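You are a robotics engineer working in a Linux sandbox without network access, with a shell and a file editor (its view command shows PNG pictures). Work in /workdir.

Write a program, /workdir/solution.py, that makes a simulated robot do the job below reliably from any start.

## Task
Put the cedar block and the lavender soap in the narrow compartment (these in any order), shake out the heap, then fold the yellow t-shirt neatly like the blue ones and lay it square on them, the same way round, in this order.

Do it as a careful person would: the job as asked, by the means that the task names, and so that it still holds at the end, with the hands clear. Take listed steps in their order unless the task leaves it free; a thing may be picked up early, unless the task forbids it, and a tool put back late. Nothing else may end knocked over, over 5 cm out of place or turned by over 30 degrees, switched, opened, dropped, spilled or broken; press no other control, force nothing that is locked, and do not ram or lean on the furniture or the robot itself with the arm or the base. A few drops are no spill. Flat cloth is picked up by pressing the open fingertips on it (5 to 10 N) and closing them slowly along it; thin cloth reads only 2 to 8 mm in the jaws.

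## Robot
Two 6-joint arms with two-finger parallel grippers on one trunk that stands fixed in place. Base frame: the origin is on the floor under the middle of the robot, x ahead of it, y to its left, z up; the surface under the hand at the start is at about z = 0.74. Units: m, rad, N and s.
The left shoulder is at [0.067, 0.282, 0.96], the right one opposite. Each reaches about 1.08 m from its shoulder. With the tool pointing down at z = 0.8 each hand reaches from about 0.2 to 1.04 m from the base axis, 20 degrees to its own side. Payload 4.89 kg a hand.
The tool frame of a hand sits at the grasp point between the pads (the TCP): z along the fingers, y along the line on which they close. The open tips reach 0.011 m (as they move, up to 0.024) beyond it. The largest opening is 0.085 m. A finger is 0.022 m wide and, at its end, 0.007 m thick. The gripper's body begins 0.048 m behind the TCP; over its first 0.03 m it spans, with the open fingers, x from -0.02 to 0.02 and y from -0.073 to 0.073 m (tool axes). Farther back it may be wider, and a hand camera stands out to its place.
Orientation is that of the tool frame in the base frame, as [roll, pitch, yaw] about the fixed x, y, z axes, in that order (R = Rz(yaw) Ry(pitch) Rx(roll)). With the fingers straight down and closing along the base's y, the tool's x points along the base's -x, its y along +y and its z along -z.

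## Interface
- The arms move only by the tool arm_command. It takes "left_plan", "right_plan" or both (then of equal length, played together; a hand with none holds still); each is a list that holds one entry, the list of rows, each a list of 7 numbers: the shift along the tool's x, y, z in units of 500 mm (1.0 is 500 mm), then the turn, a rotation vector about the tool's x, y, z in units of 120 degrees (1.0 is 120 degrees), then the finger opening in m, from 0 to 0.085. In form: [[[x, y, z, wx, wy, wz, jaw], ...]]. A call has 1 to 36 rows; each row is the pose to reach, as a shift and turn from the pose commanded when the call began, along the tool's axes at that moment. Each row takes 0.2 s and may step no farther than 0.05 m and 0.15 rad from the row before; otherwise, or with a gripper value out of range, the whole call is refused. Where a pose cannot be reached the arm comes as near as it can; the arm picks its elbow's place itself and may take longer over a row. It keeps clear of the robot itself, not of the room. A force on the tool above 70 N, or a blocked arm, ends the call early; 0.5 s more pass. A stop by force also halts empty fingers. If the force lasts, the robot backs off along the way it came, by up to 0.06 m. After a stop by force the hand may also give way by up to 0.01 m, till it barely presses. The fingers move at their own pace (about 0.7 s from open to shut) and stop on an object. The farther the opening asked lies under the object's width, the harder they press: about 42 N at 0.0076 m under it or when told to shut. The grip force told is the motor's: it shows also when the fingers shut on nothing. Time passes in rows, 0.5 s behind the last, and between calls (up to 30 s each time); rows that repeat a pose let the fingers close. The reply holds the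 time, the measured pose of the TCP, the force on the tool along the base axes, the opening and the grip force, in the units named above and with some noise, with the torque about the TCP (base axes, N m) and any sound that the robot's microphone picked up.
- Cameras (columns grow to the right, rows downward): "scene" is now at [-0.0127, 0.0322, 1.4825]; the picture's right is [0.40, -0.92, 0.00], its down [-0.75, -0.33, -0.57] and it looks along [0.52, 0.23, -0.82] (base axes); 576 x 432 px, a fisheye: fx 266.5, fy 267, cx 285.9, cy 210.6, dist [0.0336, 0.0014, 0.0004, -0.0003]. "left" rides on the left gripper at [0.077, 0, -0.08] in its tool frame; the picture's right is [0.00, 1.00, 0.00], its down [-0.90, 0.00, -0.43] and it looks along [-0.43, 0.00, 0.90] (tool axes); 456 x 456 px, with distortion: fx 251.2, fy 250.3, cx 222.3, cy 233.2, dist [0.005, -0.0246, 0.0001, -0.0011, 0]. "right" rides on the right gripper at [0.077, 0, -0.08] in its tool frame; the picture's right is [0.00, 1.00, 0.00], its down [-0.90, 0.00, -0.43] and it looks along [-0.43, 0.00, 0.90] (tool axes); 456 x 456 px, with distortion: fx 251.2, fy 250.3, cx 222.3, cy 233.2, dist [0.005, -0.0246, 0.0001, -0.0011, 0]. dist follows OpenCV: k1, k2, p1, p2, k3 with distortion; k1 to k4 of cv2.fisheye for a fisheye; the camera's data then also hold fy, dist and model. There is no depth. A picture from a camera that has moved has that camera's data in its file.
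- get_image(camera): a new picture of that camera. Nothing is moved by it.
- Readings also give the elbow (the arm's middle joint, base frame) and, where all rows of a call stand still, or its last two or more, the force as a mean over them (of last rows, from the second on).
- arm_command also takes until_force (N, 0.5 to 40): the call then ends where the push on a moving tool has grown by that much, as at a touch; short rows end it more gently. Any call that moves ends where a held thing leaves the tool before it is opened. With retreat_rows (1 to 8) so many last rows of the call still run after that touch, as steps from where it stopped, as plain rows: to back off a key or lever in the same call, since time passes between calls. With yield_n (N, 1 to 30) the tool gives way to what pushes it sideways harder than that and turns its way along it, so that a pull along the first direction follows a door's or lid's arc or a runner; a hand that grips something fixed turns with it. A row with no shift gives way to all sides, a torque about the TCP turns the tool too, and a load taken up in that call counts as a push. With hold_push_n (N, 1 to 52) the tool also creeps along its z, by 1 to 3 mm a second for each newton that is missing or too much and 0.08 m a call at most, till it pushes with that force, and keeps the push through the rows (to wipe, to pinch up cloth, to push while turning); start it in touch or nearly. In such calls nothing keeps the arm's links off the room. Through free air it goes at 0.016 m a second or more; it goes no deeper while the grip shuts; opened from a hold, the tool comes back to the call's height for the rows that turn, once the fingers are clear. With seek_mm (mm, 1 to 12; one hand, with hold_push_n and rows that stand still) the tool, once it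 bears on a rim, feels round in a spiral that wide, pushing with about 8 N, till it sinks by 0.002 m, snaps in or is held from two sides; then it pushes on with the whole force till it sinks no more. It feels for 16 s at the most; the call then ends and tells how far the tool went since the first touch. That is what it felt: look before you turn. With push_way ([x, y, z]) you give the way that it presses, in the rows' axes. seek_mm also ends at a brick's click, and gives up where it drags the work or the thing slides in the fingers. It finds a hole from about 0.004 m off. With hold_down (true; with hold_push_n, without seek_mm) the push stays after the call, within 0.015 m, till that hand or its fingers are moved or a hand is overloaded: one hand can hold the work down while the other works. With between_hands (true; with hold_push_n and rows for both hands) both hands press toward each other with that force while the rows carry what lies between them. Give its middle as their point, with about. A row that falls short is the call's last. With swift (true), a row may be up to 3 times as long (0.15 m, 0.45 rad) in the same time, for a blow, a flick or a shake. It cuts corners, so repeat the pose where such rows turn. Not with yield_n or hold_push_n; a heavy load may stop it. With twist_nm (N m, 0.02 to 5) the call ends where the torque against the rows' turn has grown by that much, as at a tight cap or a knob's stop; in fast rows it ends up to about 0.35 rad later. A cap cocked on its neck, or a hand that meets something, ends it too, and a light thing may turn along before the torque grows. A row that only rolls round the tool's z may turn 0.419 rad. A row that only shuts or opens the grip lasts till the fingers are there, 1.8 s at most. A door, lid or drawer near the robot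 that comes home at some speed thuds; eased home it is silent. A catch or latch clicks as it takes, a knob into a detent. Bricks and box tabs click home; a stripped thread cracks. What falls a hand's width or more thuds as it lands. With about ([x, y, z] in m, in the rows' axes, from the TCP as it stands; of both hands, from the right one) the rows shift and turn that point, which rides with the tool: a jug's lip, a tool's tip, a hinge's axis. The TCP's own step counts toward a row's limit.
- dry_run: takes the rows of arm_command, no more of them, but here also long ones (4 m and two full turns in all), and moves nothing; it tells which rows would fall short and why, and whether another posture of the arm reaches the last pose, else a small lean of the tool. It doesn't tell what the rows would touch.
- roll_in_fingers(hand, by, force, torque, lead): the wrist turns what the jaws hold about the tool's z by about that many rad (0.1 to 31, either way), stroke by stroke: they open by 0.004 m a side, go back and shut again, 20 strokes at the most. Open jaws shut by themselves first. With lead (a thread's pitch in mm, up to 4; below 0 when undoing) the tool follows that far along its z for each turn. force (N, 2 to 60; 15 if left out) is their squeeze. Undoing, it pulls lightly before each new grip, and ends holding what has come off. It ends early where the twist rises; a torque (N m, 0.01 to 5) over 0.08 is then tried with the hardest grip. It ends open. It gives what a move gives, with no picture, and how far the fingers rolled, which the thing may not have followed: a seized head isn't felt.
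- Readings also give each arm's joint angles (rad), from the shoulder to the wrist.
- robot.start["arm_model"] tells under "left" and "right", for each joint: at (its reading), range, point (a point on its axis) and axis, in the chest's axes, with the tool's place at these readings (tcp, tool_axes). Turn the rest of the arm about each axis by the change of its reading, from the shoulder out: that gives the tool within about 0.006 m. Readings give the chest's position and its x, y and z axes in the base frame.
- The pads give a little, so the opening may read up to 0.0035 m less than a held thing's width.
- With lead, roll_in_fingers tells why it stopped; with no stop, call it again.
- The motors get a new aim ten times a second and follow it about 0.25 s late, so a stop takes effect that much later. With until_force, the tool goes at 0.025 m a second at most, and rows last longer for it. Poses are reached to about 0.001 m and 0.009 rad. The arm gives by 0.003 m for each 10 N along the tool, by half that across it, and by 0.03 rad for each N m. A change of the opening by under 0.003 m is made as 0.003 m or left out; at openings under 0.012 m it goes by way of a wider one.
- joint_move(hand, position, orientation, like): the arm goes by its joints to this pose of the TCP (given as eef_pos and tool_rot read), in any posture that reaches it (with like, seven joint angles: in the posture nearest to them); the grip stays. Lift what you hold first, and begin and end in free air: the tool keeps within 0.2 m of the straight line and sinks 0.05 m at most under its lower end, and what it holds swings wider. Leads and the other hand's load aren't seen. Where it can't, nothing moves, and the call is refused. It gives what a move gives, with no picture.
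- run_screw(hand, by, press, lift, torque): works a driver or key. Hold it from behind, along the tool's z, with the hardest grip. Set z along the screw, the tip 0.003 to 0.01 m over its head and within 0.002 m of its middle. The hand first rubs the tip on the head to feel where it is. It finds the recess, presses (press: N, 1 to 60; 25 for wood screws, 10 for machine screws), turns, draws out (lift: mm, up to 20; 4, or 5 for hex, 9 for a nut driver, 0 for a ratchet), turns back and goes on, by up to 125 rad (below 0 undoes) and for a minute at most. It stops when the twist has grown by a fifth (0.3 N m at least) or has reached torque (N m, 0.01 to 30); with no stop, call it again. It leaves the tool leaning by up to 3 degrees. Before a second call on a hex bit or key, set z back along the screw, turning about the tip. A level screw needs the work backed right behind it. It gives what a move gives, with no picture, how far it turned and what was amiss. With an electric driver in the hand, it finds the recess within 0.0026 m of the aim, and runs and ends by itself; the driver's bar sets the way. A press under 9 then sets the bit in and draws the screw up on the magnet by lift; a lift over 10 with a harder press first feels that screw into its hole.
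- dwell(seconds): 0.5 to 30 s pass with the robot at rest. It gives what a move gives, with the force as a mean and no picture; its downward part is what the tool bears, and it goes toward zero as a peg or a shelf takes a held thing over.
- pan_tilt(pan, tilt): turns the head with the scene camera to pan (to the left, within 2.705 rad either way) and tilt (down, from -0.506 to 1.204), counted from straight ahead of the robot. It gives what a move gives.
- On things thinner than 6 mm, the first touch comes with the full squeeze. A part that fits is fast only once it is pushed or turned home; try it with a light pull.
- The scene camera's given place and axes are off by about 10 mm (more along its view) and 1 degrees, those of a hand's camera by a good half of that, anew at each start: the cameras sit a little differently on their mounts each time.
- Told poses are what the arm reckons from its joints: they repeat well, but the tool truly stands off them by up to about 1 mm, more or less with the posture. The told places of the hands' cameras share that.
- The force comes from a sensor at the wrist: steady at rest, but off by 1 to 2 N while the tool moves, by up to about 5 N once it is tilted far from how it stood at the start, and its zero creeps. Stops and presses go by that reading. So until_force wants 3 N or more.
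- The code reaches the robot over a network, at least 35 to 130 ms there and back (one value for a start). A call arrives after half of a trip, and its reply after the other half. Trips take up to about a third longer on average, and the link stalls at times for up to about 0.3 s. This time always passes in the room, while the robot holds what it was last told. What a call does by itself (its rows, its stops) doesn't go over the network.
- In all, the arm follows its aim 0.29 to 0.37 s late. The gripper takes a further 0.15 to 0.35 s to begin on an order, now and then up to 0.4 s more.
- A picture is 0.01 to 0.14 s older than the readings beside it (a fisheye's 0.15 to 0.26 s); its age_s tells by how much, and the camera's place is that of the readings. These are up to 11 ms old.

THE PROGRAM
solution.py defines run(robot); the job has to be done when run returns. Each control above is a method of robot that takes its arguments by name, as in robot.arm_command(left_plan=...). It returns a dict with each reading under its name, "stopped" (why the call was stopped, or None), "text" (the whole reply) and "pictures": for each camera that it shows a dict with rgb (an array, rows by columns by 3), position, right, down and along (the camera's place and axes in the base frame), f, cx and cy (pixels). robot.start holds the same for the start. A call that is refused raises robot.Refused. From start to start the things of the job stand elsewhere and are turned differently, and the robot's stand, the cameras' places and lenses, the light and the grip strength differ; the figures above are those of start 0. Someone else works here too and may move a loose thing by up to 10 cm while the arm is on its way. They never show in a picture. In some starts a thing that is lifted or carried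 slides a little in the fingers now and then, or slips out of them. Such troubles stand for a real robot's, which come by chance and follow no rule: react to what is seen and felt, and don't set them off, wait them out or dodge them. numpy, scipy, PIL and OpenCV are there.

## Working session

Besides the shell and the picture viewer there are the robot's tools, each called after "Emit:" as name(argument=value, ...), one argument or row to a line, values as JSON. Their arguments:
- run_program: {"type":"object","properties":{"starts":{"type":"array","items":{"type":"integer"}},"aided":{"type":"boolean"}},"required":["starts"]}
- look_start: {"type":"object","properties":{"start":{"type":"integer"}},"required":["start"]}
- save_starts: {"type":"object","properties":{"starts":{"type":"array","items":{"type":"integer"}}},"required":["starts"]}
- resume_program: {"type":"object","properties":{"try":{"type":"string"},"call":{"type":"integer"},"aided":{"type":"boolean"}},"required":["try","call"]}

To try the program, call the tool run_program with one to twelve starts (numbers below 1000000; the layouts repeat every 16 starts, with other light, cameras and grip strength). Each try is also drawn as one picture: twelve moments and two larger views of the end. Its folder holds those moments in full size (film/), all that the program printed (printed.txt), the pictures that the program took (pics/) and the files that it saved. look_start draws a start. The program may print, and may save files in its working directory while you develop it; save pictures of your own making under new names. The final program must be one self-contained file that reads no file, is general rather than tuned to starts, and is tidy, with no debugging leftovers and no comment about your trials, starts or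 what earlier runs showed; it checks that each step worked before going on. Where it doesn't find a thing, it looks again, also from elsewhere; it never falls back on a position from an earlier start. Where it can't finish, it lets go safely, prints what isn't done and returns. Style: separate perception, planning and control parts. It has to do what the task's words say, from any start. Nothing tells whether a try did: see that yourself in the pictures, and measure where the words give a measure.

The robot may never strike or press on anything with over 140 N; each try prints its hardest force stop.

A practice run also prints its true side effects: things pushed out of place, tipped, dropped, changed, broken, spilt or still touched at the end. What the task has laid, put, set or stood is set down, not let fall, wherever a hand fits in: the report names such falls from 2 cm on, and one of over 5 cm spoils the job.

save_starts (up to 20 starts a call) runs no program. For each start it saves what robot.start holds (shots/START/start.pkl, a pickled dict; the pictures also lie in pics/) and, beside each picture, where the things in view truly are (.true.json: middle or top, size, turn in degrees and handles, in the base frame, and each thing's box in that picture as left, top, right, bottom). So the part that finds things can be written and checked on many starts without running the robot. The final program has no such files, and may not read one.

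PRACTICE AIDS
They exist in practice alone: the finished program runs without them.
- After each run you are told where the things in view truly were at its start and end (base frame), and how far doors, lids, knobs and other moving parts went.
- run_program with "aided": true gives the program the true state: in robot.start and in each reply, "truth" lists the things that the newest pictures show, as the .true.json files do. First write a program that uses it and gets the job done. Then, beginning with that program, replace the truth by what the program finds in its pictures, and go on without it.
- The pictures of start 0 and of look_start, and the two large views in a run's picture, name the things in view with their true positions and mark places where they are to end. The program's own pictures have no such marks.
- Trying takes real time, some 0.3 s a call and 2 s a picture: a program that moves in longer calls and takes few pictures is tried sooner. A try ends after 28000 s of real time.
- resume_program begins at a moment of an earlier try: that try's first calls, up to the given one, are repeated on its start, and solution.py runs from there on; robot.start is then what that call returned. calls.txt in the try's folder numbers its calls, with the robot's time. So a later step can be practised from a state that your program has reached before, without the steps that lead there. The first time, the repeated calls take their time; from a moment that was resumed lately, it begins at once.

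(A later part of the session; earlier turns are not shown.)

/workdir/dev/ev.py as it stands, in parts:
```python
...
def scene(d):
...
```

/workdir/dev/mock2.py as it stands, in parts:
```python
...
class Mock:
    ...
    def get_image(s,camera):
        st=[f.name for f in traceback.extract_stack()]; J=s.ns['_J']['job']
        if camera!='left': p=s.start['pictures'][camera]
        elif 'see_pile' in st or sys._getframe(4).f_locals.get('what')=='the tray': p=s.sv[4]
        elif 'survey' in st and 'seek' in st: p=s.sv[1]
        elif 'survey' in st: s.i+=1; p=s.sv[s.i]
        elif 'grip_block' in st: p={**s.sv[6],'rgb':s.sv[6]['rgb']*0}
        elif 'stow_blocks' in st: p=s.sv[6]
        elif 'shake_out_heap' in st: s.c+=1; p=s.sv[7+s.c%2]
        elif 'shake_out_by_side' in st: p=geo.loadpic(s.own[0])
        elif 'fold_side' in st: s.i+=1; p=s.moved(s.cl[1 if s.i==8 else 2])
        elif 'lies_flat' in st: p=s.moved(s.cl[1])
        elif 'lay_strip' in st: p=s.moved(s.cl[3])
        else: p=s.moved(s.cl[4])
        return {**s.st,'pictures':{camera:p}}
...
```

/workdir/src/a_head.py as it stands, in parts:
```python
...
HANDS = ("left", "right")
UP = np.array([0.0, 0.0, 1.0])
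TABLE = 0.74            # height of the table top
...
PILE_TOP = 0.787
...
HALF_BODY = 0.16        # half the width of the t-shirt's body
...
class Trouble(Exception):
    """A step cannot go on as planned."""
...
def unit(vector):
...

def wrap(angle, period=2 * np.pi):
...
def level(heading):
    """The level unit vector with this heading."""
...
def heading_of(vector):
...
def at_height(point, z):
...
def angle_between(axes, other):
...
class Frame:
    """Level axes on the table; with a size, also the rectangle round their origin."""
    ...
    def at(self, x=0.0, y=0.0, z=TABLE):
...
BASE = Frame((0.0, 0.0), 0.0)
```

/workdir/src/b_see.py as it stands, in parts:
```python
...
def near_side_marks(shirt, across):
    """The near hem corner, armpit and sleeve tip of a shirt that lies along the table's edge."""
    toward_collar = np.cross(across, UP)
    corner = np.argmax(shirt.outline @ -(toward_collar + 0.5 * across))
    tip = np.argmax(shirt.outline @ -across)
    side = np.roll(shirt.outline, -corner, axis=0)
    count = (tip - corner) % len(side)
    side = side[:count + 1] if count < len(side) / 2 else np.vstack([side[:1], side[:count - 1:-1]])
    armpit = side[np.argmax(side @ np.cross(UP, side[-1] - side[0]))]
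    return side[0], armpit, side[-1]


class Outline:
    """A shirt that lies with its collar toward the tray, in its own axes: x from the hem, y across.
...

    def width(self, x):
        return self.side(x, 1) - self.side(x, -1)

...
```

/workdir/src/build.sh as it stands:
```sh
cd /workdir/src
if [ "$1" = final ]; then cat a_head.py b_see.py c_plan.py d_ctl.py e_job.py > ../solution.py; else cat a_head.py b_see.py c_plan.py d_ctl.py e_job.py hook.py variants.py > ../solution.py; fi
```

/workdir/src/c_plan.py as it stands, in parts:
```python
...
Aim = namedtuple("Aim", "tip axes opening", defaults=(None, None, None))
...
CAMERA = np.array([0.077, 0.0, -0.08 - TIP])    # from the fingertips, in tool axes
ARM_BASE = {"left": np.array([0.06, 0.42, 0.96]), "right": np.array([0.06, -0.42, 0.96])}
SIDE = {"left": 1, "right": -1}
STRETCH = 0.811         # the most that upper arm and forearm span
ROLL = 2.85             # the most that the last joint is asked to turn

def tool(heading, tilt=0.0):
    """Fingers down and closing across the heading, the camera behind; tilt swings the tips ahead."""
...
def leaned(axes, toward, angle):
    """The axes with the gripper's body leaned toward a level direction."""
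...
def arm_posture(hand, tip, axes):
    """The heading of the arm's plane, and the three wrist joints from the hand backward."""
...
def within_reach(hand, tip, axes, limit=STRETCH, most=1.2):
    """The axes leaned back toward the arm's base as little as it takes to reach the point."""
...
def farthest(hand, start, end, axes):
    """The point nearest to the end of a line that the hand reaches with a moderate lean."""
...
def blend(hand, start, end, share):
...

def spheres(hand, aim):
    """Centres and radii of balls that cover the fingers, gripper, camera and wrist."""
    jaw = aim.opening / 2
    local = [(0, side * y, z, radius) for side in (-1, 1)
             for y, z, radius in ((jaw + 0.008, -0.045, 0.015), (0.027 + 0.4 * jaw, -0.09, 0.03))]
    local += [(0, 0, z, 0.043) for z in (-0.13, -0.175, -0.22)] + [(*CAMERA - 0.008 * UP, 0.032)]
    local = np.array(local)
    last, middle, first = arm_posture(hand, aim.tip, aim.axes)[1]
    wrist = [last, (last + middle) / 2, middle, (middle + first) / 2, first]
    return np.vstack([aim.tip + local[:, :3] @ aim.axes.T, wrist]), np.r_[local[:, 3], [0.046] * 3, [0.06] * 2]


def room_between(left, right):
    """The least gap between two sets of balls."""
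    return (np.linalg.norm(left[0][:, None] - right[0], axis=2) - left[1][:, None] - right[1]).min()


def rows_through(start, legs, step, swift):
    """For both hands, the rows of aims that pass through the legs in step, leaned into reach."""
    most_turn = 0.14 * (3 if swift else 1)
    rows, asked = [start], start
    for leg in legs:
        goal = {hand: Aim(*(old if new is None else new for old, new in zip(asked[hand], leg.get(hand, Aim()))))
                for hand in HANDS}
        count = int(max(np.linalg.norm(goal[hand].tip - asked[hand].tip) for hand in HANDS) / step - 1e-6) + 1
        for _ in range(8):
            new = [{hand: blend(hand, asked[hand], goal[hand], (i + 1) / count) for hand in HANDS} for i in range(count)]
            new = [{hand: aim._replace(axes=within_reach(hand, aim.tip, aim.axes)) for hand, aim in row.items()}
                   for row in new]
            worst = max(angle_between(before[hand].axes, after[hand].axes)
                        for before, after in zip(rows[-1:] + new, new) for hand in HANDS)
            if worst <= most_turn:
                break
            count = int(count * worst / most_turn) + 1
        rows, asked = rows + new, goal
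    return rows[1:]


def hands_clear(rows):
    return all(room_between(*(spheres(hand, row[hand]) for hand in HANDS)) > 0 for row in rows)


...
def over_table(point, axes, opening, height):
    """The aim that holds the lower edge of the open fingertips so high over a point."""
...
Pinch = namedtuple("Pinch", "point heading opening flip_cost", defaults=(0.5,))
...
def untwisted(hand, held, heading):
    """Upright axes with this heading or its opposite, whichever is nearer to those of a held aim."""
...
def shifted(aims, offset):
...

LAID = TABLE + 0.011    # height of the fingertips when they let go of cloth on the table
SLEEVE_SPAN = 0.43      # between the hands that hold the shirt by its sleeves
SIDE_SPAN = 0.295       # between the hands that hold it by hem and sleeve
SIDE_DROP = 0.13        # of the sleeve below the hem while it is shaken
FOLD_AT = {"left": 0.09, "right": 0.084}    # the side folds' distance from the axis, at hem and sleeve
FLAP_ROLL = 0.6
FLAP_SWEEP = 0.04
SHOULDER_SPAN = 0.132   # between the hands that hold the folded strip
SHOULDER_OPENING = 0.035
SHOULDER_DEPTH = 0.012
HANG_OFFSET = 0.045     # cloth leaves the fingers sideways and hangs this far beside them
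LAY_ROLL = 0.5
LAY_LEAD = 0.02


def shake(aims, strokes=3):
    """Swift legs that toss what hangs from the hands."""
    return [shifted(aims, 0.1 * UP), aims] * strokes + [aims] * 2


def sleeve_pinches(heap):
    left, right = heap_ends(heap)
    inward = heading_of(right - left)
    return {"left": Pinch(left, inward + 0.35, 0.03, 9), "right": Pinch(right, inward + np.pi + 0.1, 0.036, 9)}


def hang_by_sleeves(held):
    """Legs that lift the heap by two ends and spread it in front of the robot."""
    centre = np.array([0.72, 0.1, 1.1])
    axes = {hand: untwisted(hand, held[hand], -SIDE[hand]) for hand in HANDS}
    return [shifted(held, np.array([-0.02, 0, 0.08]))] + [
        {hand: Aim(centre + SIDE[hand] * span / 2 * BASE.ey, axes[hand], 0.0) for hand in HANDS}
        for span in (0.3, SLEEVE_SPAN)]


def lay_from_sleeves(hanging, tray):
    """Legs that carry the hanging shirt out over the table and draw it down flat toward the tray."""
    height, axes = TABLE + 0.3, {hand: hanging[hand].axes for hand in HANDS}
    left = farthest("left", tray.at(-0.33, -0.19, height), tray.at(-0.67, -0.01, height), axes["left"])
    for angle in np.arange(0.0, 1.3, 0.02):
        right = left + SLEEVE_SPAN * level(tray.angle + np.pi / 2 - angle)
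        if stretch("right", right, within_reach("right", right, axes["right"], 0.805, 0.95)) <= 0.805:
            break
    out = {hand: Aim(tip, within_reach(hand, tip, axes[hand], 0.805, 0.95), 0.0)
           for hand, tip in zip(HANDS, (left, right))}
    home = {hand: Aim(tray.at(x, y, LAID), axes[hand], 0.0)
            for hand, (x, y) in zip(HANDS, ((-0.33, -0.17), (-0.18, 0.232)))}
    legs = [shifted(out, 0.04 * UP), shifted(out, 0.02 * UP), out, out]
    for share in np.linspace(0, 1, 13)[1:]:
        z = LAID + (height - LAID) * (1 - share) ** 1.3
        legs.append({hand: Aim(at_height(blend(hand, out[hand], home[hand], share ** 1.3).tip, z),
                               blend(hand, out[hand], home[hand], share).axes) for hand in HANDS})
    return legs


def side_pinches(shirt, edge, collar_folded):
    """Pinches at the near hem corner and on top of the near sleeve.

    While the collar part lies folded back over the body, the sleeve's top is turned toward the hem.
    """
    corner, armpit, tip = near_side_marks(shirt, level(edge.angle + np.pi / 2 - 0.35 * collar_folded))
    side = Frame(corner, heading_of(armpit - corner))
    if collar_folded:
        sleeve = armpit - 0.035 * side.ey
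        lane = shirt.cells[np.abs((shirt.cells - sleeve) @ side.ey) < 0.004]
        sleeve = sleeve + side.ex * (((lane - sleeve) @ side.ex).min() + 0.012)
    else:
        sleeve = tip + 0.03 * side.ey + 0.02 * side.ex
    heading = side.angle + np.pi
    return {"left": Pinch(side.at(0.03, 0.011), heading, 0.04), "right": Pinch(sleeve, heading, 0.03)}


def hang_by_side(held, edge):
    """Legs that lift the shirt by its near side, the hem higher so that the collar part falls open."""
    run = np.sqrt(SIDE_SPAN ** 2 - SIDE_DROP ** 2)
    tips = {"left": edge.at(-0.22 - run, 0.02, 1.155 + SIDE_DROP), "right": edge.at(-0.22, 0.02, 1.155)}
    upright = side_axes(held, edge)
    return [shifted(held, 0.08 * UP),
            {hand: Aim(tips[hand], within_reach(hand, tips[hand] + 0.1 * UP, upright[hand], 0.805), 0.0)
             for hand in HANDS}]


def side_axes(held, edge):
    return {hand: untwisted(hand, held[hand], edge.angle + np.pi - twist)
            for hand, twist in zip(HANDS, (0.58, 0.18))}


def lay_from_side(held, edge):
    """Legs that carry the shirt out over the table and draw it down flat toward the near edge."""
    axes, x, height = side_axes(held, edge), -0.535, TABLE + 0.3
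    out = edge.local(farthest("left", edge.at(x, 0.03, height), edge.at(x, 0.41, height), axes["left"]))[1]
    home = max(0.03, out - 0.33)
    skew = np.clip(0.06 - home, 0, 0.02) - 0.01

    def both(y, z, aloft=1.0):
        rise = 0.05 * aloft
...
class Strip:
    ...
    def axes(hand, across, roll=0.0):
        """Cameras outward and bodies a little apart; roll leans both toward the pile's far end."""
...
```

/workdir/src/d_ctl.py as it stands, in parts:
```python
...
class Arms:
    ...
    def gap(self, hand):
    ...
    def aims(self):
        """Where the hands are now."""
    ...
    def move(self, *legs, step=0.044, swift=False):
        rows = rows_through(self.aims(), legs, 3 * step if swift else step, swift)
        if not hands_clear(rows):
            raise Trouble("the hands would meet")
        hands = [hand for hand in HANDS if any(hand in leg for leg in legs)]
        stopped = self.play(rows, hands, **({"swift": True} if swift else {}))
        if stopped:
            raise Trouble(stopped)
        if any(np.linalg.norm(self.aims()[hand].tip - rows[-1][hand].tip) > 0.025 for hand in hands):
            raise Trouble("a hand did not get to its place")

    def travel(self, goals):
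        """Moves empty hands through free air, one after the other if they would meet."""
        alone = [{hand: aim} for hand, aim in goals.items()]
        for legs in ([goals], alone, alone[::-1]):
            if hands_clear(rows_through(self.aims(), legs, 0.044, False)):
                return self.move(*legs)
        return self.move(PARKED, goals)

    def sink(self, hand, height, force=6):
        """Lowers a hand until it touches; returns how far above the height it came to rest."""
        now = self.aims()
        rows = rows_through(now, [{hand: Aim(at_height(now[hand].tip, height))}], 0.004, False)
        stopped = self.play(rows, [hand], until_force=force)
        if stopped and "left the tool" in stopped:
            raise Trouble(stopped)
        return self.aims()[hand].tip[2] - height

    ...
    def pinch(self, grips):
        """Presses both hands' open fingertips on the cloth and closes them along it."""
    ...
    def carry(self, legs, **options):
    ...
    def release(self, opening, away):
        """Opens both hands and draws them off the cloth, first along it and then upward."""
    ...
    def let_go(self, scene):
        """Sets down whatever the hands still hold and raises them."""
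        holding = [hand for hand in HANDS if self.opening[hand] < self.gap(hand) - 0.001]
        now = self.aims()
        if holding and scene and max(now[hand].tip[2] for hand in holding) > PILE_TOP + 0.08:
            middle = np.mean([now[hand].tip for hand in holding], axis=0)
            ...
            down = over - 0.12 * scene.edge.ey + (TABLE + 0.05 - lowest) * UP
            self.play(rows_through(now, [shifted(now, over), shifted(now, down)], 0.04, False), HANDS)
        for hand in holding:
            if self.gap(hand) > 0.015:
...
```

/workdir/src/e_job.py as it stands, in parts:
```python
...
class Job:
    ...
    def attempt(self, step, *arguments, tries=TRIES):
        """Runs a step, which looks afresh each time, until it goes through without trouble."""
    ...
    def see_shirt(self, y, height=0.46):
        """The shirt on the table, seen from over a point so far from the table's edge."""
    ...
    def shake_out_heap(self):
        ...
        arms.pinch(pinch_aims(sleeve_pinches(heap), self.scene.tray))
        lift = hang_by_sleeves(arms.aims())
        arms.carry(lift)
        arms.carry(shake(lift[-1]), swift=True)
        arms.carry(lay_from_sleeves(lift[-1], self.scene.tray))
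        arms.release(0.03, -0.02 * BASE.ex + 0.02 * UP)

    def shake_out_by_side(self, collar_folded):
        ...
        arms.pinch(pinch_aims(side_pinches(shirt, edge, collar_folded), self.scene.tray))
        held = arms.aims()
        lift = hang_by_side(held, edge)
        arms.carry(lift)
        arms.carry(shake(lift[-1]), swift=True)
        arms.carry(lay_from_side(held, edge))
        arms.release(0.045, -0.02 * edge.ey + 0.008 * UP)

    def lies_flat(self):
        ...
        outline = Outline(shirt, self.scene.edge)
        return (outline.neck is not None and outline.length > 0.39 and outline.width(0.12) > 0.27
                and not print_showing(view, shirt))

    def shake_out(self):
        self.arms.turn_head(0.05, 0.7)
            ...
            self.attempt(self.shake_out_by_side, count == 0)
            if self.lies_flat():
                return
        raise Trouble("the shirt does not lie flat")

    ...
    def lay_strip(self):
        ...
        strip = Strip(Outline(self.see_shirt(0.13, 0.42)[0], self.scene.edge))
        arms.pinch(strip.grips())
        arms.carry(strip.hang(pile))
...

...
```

View /workdir/pics/s.png

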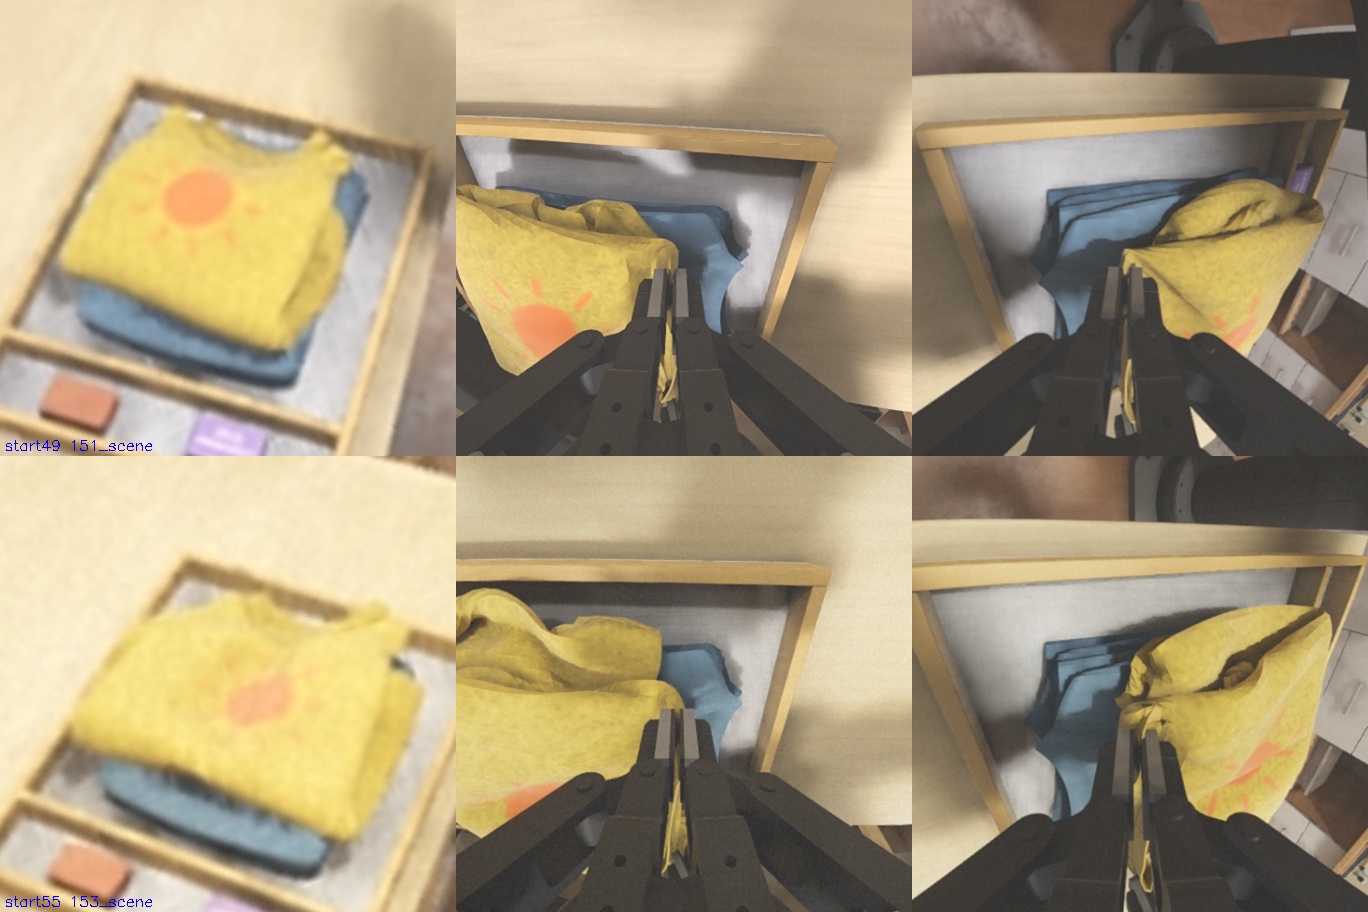

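```bash
cd /workdir/src; python - <<'E'
s=open('c_plan.py').read()
# forearm in the ball model
s=s.replace('''STRETCH = 0.811         # the most that upper arm and forearm span
''','''UPPER_ARM, FOREARM = 0.425, 0.392
STRETCH = 0.811         # the most that the two are asked to span
''')
a=s.index('def spheres'); b=s.index('def room_between')
s=s[:a]+'''def elbow(hand, wrist):
    span = np.clip(np.linalg.norm(wrist - ARM_BASE[hand]), 0.1, STRETCH)
    along = unit(wrist - ARM_BASE[hand])
    ahead = (span ** 2 + UPPER_ARM ** 2 - FOREARM ** 2) / (2 * span)
    return ARM_BASE[hand] + ahead * along + np.sqrt(UPPER_ARM ** 2 - ahead ** 2) * unit(UP - along[2] * along)


def spheres(hand, aim):
    """Centres and radii of balls that cover the fingers, gripper, camera, wrist and forearm."""
    jaw = aim.opening / 2
    local = [(0, side * y, z, radius) for side in (-1, 1)
             for y, z, radius in ((jaw + 0.008, -0.045, 0.015), (0.027 + 0.4 * jaw, -0.09, 0.03))]
    local += [(0, 0, z, 0.043) for z in (-0.13, -0.175, -0.22)] + [(*CAMERA - 0.008 * UP, 0.032)]
    local = np.array(local)
    last, middle, first = arm_posture(hand, aim.tip, aim.axes)[1]
    arm = [last, (last + middle) / 2, middle, (middle + first) / 2, *np.linspace(first, elbow(hand, first), 7)]
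    radii = np.r_[local[:, 3], [0.046] * 3, [0.06] * 2, [0.05] * 6]
    return np.vstack([aim.tip + local[:, :3] @ aim.axes.T, arm]), radii


'''+s[b:]
a=s.index('def rows_through'); b=s.index('def hands_clear')
s=s[:a]+'''def steps_between(start, end, step, most_turn):
    """Rows from one pair of aims to another, in steps no longer than these."""
    count = max(max(np.linalg.norm(end[hand].tip - start[hand].tip) / step,
                    angle_between(end[hand].axes, start[hand].axes) / most_turn) for hand in HANDS)
    shares = np.linspace(0, 1, int(count - 1e-6) + 2)[1:]
    return [{hand: blend(hand, start[hand], end[hand], share) for hand in HANDS} for share in shares]


def rows_through(start, legs, step, swift=False):
    """For both hands, the rows of aims that pass through the legs in step, leaned into reach."""
    step, most_turn = np.array([step, 0.13]) * (3 if swift else 1)
    rows, asked = [start], start
    for leg in legs:
        goal = {hand: Aim(*(old if new is None else new for old, new in zip(asked[hand], leg.get(hand, Aim()))))
                for hand in HANDS}
        for row in steps_between(asked, goal, step, most_turn):
            row = {hand: aim._replace(axes=within_reach(hand, aim.tip, aim.axes)) for hand, aim in row.items()}
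            rows += steps_between(rows[-1], row, 1.01 * step, 1.08 * most_turn)
        asked = goal
    return rows[1:]


'''+s[b:]

a=s.index('LAID = TABLE'); b=s.index('def sleeve_pinches')
s=s[:a]+'''LAID = TABLE + 0.011    # height of the fingertips when they let go of cloth on the table
SLEEVE_SPAN = 0.43      # between the hands that hold the shirt by its sleeves
SIDE_SPAN = 0.295       # between the hands that hold it by hem and sleeve
SIDE_DROP = 0.13        # of the sleeve below the hem while it is shaken
SIDE_RISE = 0.05
SIDE_LEAD = 0.1
UNTWIST = True
SMOOTH = True
SMOOTH_AT = 0.13
SMOOTH_LIFT = 0.2
FOLD_AT = (0.082, 0.097)    # the side folds' distance from the axis, at the hem and at the shoulders
FLAP_ROLL = 0.6
FLAP_SWEEP = 0.03
CORNER_AT = 0.078
CORNER_OPENING = 0.04
CORNER_DEPTH = 0.026
LAY_ROLL = 0.6
LAY_DRAG = 0.13


def shake(aims, height, strokes=3):
    """Swift legs that toss what hangs from the hands."""
    return [shifted(aims, height * UP), aims] * strokes + [aims] * 2


'''+s[b:]
s=s.replace('Pinch(left, inward + 0.35, 0.03, 9)','Pinch(left, inward + 0.35, 0.034, 9)')
a=s.index('def hang_by_sleeves'); b=s.index('def lay_from_sleeves')
s=s[:a]+'''def hang_by_sleeves(held, span):
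    """The leg that holds two ends of the heap so far apart in front of the robot."""
    return {hand: Aim(np.array([0.72, 0.1 + SIDE[hand] * span / 2, 1.1]), untwisted(hand, held[hand], -SIDE[hand]), 0.0)
            for hand in HANDS}


'''+s[b:]
s=s.replace("tray.at(-0.33, -0.19, height), tray.at(-0.67, -0.01, height)","tray.at(-0.28, -0.19, height), tray.at(-0.61, -0.05, height)")
s=s.replace("((-0.33, -0.17), (-0.18, 0.232))","((-0.28, -0.18), (-0.18, 0.238))")
a=s.index('def side_pinches')
s=s[:a]+'''def side_pinches(shirt, edge, collar_folded):
    """Pinches at the near hem corner and on the near sleeve's top edge.

    While the collar part lies folded back over the body, that edge is turned toward the hem.
    """
    corner, armpit = near_side_marks(shirt, level(edge.angle + np.pi / 2 - 0.3 * collar_folded))
    side = Frame(corner, heading_of(armpit - corner))
    upward = -side.ex if collar_folded else side.ex
    sleeve = armpit - 0.035 * side.ey
    lane = shirt.cells[np.abs((shirt.cells - sleeve) @ side.ey) < 0.004]
    if not len(lane):
        raise Trouble("the near sleeve does not show")
    sleeve = sleeve + upward * (((lane - sleeve) @ upward).max() - 0.013)
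    heading = side.angle + np.pi
    return {"left": Pinch(side.at(0.03, 0.011), heading, 0.04, 9), "right": Pinch(sleeve, heading, 0.03, 9)}


def side_axes(edge, collar_folded):
    """The hands' axes while they hold the near side. A sleeve that lay turned over is turned back."""
    return {"left": tool(edge.angle + np.pi - 0.58),
            "right": tool(edge.angle + (0.55 if collar_folded and UNTWIST else np.pi - 0.18))}


def hang_by_side(axes, edge):
    """The leg that holds up the near side, the hem higher so that the collar part falls open."""
    run = np.sqrt(SIDE_SPAN ** 2 - SIDE_DROP ** 2)
    tips = {"left": edge.at(-0.22 - run, 0.02, 1.155 + SIDE_DROP), "right": edge.at(-0.22, 0.02, 1.155)}
    return {hand: Aim(tips[hand], within_reach(hand, tips[hand] + 0.1 * UP, axes[hand], 0.805), 0.0) for hand in HANDS}


def lay_from_side(axes, edge):
    """Legs that carry the shirt out over the table and draw it down flat toward the near edge."""
    x, height = -0.55, TABLE + 0.3
    out = edge.local(farthest("left", edge.at(x, 0.03, height), edge.at(x, 0.41, height), axes["left"]))[1]
    home = max(0.03, out - 0.33)

    def both(y, z, rise, lead):
        run = np.sqrt(SIDE_SPAN ** 2 - rise ** 2 - lead ** 2)
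        return {"left": Aim(edge.at(x, y, z), axes["left"]),
                "right": Aim(edge.at(x + run, y + lead, z + rise), axes["right"])}

    # The far sleeve hangs lowest: it must be on its way toward the edge when it meets the table.
    legs = [both(0.1, height + 0.14, SIDE_RISE, 0)]
    legs += [both(out, height + 0.12 * share, SIDE_RISE, SIDE_LEAD * share) for share in (1, 1, 1, 0.75, 0.5, 0.25)]
    skew = np.clip(0.06 - home, 0, 0.02) - 0.02
    return legs + [both(home + (out - home) * aloft, LAID + (height - LAID) * aloft, SIDE_RISE * aloft, skew * (1 - aloft))
                   for aloft in np.linspace(1, 0, 11)]


def facing(hand, across, roll=0.0):
    """Axes for holding the shoulders: cameras outward, bodies a little apart and rolled toward the back."""
    upright = tool(across + np.pi * (hand == "right"))
    return leaned(leaned(upright, -SIDE[hand] * level(across), 0.1), level(across + np.pi / 2), roll)


def hold_shoulders(middle, across, span, roll=0.0):
    return {hand: Aim(middle - SIDE[hand] * span / 2 * level(across), facing(hand, across, roll)) for hand in HANDS}


def shoulder_grips(outline, lanes, depth, opening):
    """Aims that catch the outline's top edge in two lanes, and the frame of the line between them."""
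    points = [outline.frame.at(outline.top(y) - depth + opening / 2, y) for y in lanes]
    line = Frame(np.mean(points, axis=0), heading_of(points[1] - points[0]), (np.linalg.norm(points[1] - points[0]), 0))
    across = outline.frame.angle + np.pi / 2
    return {hand: over_table(point, facing(hand, across), opening, 0.009) for hand, point in zip(HANDS, points)}, line


def smooth_from_shoulders(outline, line, edge):
    """The leg that lifts the upper half by the shoulders, and legs that draw it down taut again."""
    frame, span = outline.frame, line.size[0] + 0.008
    across = frame.angle + np.pi / 2
    room = -0.185 - edge.local(line.origin)[0]
    goal = frame.local(line.origin)[0] + np.clip(room, 0.015, 0.05)
    legs = [hold_shoulders(frame.at(goal - 0.85 * z, 0, LAID + z), across, span) for z in np.linspace(SMOOTH_LIFT, 0, 8)]
    return legs[0], legs


def fold_at(x):
    return np.interp(x, (0, 0.41), FOLD_AT)


def flap_pinches(outline, side):
    """Pinches on one side's hem and sleeve, and where in the cloth (along, across) they will hold it."""
    out = side * outline.y
    sleeve = out[(out > HALF_BODY + 0.005) & (outline.x > 0.22)]
    sleeve_y = max(0.15, np.percentile(sleeve, 97) - 0.022 if len(sleeve) > 30 else 0)
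    lane = outline.x[(outline.x > 0.22) & (np.abs(out - sleeve_y) < 0.01)]
    if not len(lane):
        raise Trouble("a sleeve does not show")
    sleeve_x, heading = np.median(lane) + 0.008, outline.frame.angle + np.pi
    pinches = {"left": Pinch(outline.frame.at(0.035, outline.side(0.04, side) - side * 0.014), heading, 0.04),
               "right": Pinch(outline.frame.at(sleeve_x, side * sleeve_y), heading, 0.045)}
    return pinches, {"left": (0.035, HALF_BODY - 0.014), "right": (sleeve_x, sleeve_y)}


def fold_line_on_edge(outline, edge):
    """The shirt's axes once it is drawn near, so that its far side comes within reach."""
    return edge.shifted(min(edge.local(outline.frame.origin)[0], -0.165 - outline.length), 0.014 + FOLD_AT[1])


def fold_flap(grips, places, frame, side):
    """Legs that bring one held side to its place in these axes, and legs that then turn it over."""
    inward = -side * frame.ey
    held = {hand: (x, y - abs(grips[hand].axes[:, 1] @ inward) * grips[hand].opening / 2)
            for hand, (x, y) in places.items()}
    draw = [{hand: Aim(frame.at(x, side * y, TABLE + 0.018)) for hand, (x, y) in held.items()}]
    over = []
    for share in np.linspace(0, 1, 9)[1:]:
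        leg = {}
        for hand, (x, y) in held.items():
            radius = y - fold_at(x)
            y = fold_at(x) + (radius - 0.008 * share) * np.cos(share * np.pi)
            z = TABLE + 0.016 + 0.008 * share * (hand == "right") + 0.75 * radius * np.sin(share * np.pi)
            rolled = grips[hand]._replace(axes=leaned(untwisted(hand, grips[hand], frame.angle), inward, FLAP_ROLL))
            leg[hand] = Aim(frame.at(x, side * y, z), blend(hand, grips[hand], rolled, share).axes)
        over.append(leg)
    return draw, over


class Strip:
    """The shirt with both sides folded in, and the way to fold it in two onto the pile.

    The hands take it by its upper corners and let it hang. They draw its lower half over the pile
    from the far end to the near one, and turn the upper half back, which brings the front on top.
    """

    def __init__(self, outline):
        shoulders = outline.length - 0.055
        lanes = [side * min(CORNER_AT, side * outline.side(shoulders, side) - 0.013) for side in (-1, 1)]
        self.grips, self.line = shoulder_grips(outline, lanes, CORNER_DEPTH, CORNER_OPENING)
        self.span = self.line.size[0] + 0.004
        self.off_centre = np.mean(lanes) / 2 + np.mean([outline.side(shoulders, side) for side in (-1, 1)]) / -2
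        self.hanging = np.mean([outline.top(y) for y in lanes]) - CORNER_DEPTH

    def over(self, pile, y, height, roll=0.0):
        return hold_shoulders(pile.at(self.off_centre, y, PILE_TOP + height), pile.angle, self.span, roll)

    def hang(self, pile):
        line, height = self.line, PILE_TOP + self.hanging + 0.07
        lifted, over = line.at(0, 0.06, height), pile.at(self.off_centre, pile.size[1] / 2, height)
        legs = [hold_shoulders(point, line.angle, self.span) for point in (line.at(z=TABLE + 0.04), at_height(lifted, 1.0))]
        legs += [hold_shoulders(lifted + share * (over - lifted), line.angle + share * wrap(pile.angle - line.angle), self.span)
                 for share in np.linspace(0, 1, 15)]
        return legs + legs[-1:] * 5

    def lay_lower_half(self, pile):
        half = pile.size[1] / 2
        path = np.linspace((half, self.hanging + 0.07), (0.38 - self.hanging - half - LAY_DRAG, 0.19), 17)
        return [self.over(pile, y, height) for y, height in path]

    def lay_upper_half(self, pile):
        half = pile.size[1] / 2
        path = [(-0.09, 0.2), (-0.05, 0.205), (-0.01, 0.205), (0.03, 0.198), (0.065, 0.185), (0.1, 0.165),
                (0.13, 0.14), (0.155, 0.11), (0.175, 0.08), (0.188, 0.05), (0.194, 0.024)]
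        return [self.over(pile, along - half, height, LAY_ROLL * np.clip(along / 0.194, 0, 1)) for along, height in path]
'''
open('c_plan.py','w').write(s)

s=open('b_see.py').read()
s=s.replace('''    """The near hem corner, armpit and sleeve tip of a shirt''','''    """The near hem corner and armpit of a shirt''').replace("return side[0], armpit, side[-1]","return side[0], armpit")
s=s.replace('''    def width(self, x):''','''    def top(self, y):
        """The x of the upper edge, at the lower side of a finger's width."""
        return min(self.x[np.abs(self.y - lane) < 0.003].max(initial=0.0) for lane in (y - 0.006, y, y + 0.006))

    def width(self, x):''')
open('b_see.py','w').write(s)

s=open('d_ctl.py').read()
s=s.replace("rows = rows_through(self.aims(), legs, 3 * step if swift else step, swift)","rows = rows_through(self.aims(), legs, step, swift)")
s=s.replace("0.044, False)","0.044)").replace("0.004, False)","0.004)").replace("0.04, False)","0.04)")
s=s.replace("holding = [hand for hand in HANDS if self.opening[hand] < self.gap(hand) - 0.001]","holding = [hand for hand in HANDS if self.state[hand + \"_finger_force\"] > 5 and self.gap(hand) > 0.001]")
open('d_ctl.py','w').write(s)

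s=open('e_job.py').read()
s=s.replace('''        lift = hang_by_sleeves(arms.aims())
        arms.carry(lift)
        arms.carry(shake(lift[-1]), swift=True)
        arms.carry(lay_from_sleeves(lift[-1], self.scene.tray))
''','''        gathered, slack, taut = (hang_by_sleeves(arms.aims(), span) for span in (0.3, 0.37, SLEEVE_SPAN))
        arms.carry([shifted(arms.aims(), 0.08 * UP - 0.02 * BASE.ex), gathered, slack])
        arms.carry(shake(slack, 0.08), swift=True)
        arms.carry([taut] + lay_from_sleeves(taut, self.scene.tray))
''')
s=s.replace('''        held = arms.aims()
        lift = hang_by_side(held, edge)
        arms.carry(lift)
        arms.carry(shake(lift[-1]), swift=True)
        arms.carry(lay_from_side(held, edge))
''','''        axes = side_axes(edge, collar_folded)
        hanging = hang_by_side(axes, edge)
        arms.carry([shifted(arms.aims(), 0.08 * UP), hanging])
        arms.carry(shake(hanging, 0.1), swift=True)
        arms.carry(lay_from_side(axes, edge))
''')
s=s.replace('''    def shake_out(self):''','''    def smooth_shoulders(self):
        """Lifts the upper half by the shoulders and draws it down taut, with the sleeves spread."""
        arms, edge = self.arms, self.scene.edge
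        outline = Outline(self.see_shirt(0.2)[0], edge)
        grips, line = shoulder_grips(outline, (-SMOOTH_AT, SMOOTH_AT), 0.022, 0.034)
        lifted, lay = smooth_from_shoulders(outline, line, edge)
        arms.pinch(grips)
        arms.carry([shifted(arms.aims(), 0.03 * UP), lifted])
        arms.carry(shake(lifted, 0.05, 2), swift=True)
        arms.carry(lay)
        arms.release(0.03, 0.02 * outline.frame.ex + 0.004 * UP)

    def shake_out(self):''')
s=s.replace('''            if self.lies_flat():
                return
''','''            if self.lies_flat():
                return SMOOTH and self.attempt(self.smooth_shoulders)
''')
s=s.replace("outline.length > 0.39 and","outline.length > 0.38 and")
s=s.replace("arms.pinch(strip.grips())","arms.pinch(strip.grips)")
open('e_job.py','w').write(s)
E
grep -h finger_force ../runs/014_start49/calls.txt | head -2; head -5 ../runs/014_start49/calls.txt
cat > variants.py <<'E'
VARIANTS = {0: dict(UNTWIST=False), 1: dict(SMOOTH=False), 2: dict(CORNER_DEPTH=0.034, CORNER_OPENING=0.046), 3: dict(SIDE_RISE=0.0), 5: dict(SIDE_DROP=0.08, CORNER_DEPTH=0.034, CORNER_OPENING=0.046),
 6: dict(SMOOTH_LIFT=0.14, LAY_ROLL=0.9), 7: dict(SMOOTH_AT=0.145, FOLD_AT=(0.075, 0.097)), 8: dict(SIDE_RISE=0.0, SMOOTH_LIFT=0.26), 11: dict(UNTWIST=False, FOLD_AT=(0.075, 0.097)), 15: dict(SMOOTH=False, SIDE_RISE=0.0, LAY_ROLL=0.9)}
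E
bash build.sh; cd ../dev; sed -i "s/elif 'lies_flat' in st:/elif 'lies_flat' in st or 'smooth_shoulders' in st:/" mock2.py; python mock2.py 0 1 4 8 13 2>&1 | grep -v GRIP | tail -60 | cut -c1-170
```

```text
1 2.6 s arm_command
2 2.6 s get_image
3 4.2 s arm_command
4 4.2 s get_image
5 6.6 s arm_command
   PINCH left [-0.462  0.219] twist -0.00 tilt 0.00 right [-0.285  0.336] twist 0.00 tilt 0.00
   PINCH left [-0.568  0.186] twist 0.00 tilt 0.00 right [-0.38  0.05] twist 0.00 tilt 0.00
   PINCH left [-0.549  0.055] twist -0.00 tilt 0.00 right [-0.27   0.028] twist 0.00 tilt 0.00
   PINCH left [-0.581  0.266] twist -0.00 tilt 0.00 right [-0.318  0.334] twist 0.00 tilt 0.00
   PINCH left [-0.408  0.21 ] twist 0.00 tilt 0.00 right [-0.233  0.329] twist 0.00 tilt 0.00
   PINCH left [-0.51   0.181] twist 0.00 tilt 0.05 right [-0.349  0.069] twist 0.00 tilt 0.00
   PINCH left [-0.528  0.045] twist 0.00 tilt 0.00 right [-0.255  0.016] twist 0.00 tilt 0.00
   PINCH left [-0.56  0.25] twist 0.00 tilt 0.00 right [-0.302  0.317] twist 0.00 tilt 0.00
   PINCH left [-0.435  0.195] twist 0.00 tilt 0.00 right [-0.246  0.289] twist 0.00 tilt 0.00
   PINCH left [-0.521  0.209] twist 0.00 tilt 0.20 right [-0.36   0.055] twist 0.10 tilt 0.30
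   PINCH left [-0.536  0.055] twist 0.00 tilt 0.00 right [-0.261  0.028] twist 0.00 tilt 0.00
   PINCH left [-0.569  0.262] twist -0.50 tilt 0.65 right [-0.309  0.33 ] twist 0.00 tilt 0.30
   PINCH left [-0.356  0.238] twist 0.00 tilt 0.00 right [-0.171  0.341] twist -0.00 tilt 0.00
   PINCH left [-0.525  0.279] twist 0.00 tilt 0.00 right [-0.371  0.122] twist 0.20 tilt 0.55
   PINCH left [-0.533  0.059] twist -0.00 tilt 0.00 right [-0.255  0.031] twist -0.00 tilt 0.00
   PINCH left [-0.566  0.27 ] twist 0.00 tilt 0.15 right [-0.304  0.338] twist 0.00 tilt 0.25
   PINCH left [-0.392  0.267] twist 0.10 tilt 0.30 right [-0.2    0.347] twist 0.00 tilt 0.00
   PINCH left [-0.527  0.225] twist -0.10 tilt 0.25 right [-0.368  0.065] twist 0.00 tilt 0.35
   PINCH left [-0.538  0.045] twist -0.00 tilt 0.00 right [-0.256  0.018] twist 0.00 tilt 0.00
   PINCH left [-0.571  0.26 ] twist -0.50 tilt 0.60 right [-0.306  0.33 ] twist 0.00 tilt 0.25
== 0
Edges: [-0.106  0.142 -0.074  0.14 ]
Done.
  clock 201 calls 98 cpu 10
== 1
Edges: [-0.116  0.118 -0.09   0.114]
Done.
  clock 183 calls 88 cpu 9
== 4
Edges: [-0.11   0.128 -0.07   0.134]
Done.
  clock 211 calls 98 cpu 9
== 8
Edges: [-0.122  0.114 -0.088  0.128]
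Done.
  clock 216 calls 98 cpu 8
== 13
Edges: [-0.118  0.128 -0.08   0.134]
Done.
  clock 233 calls 107 cpu 8
```

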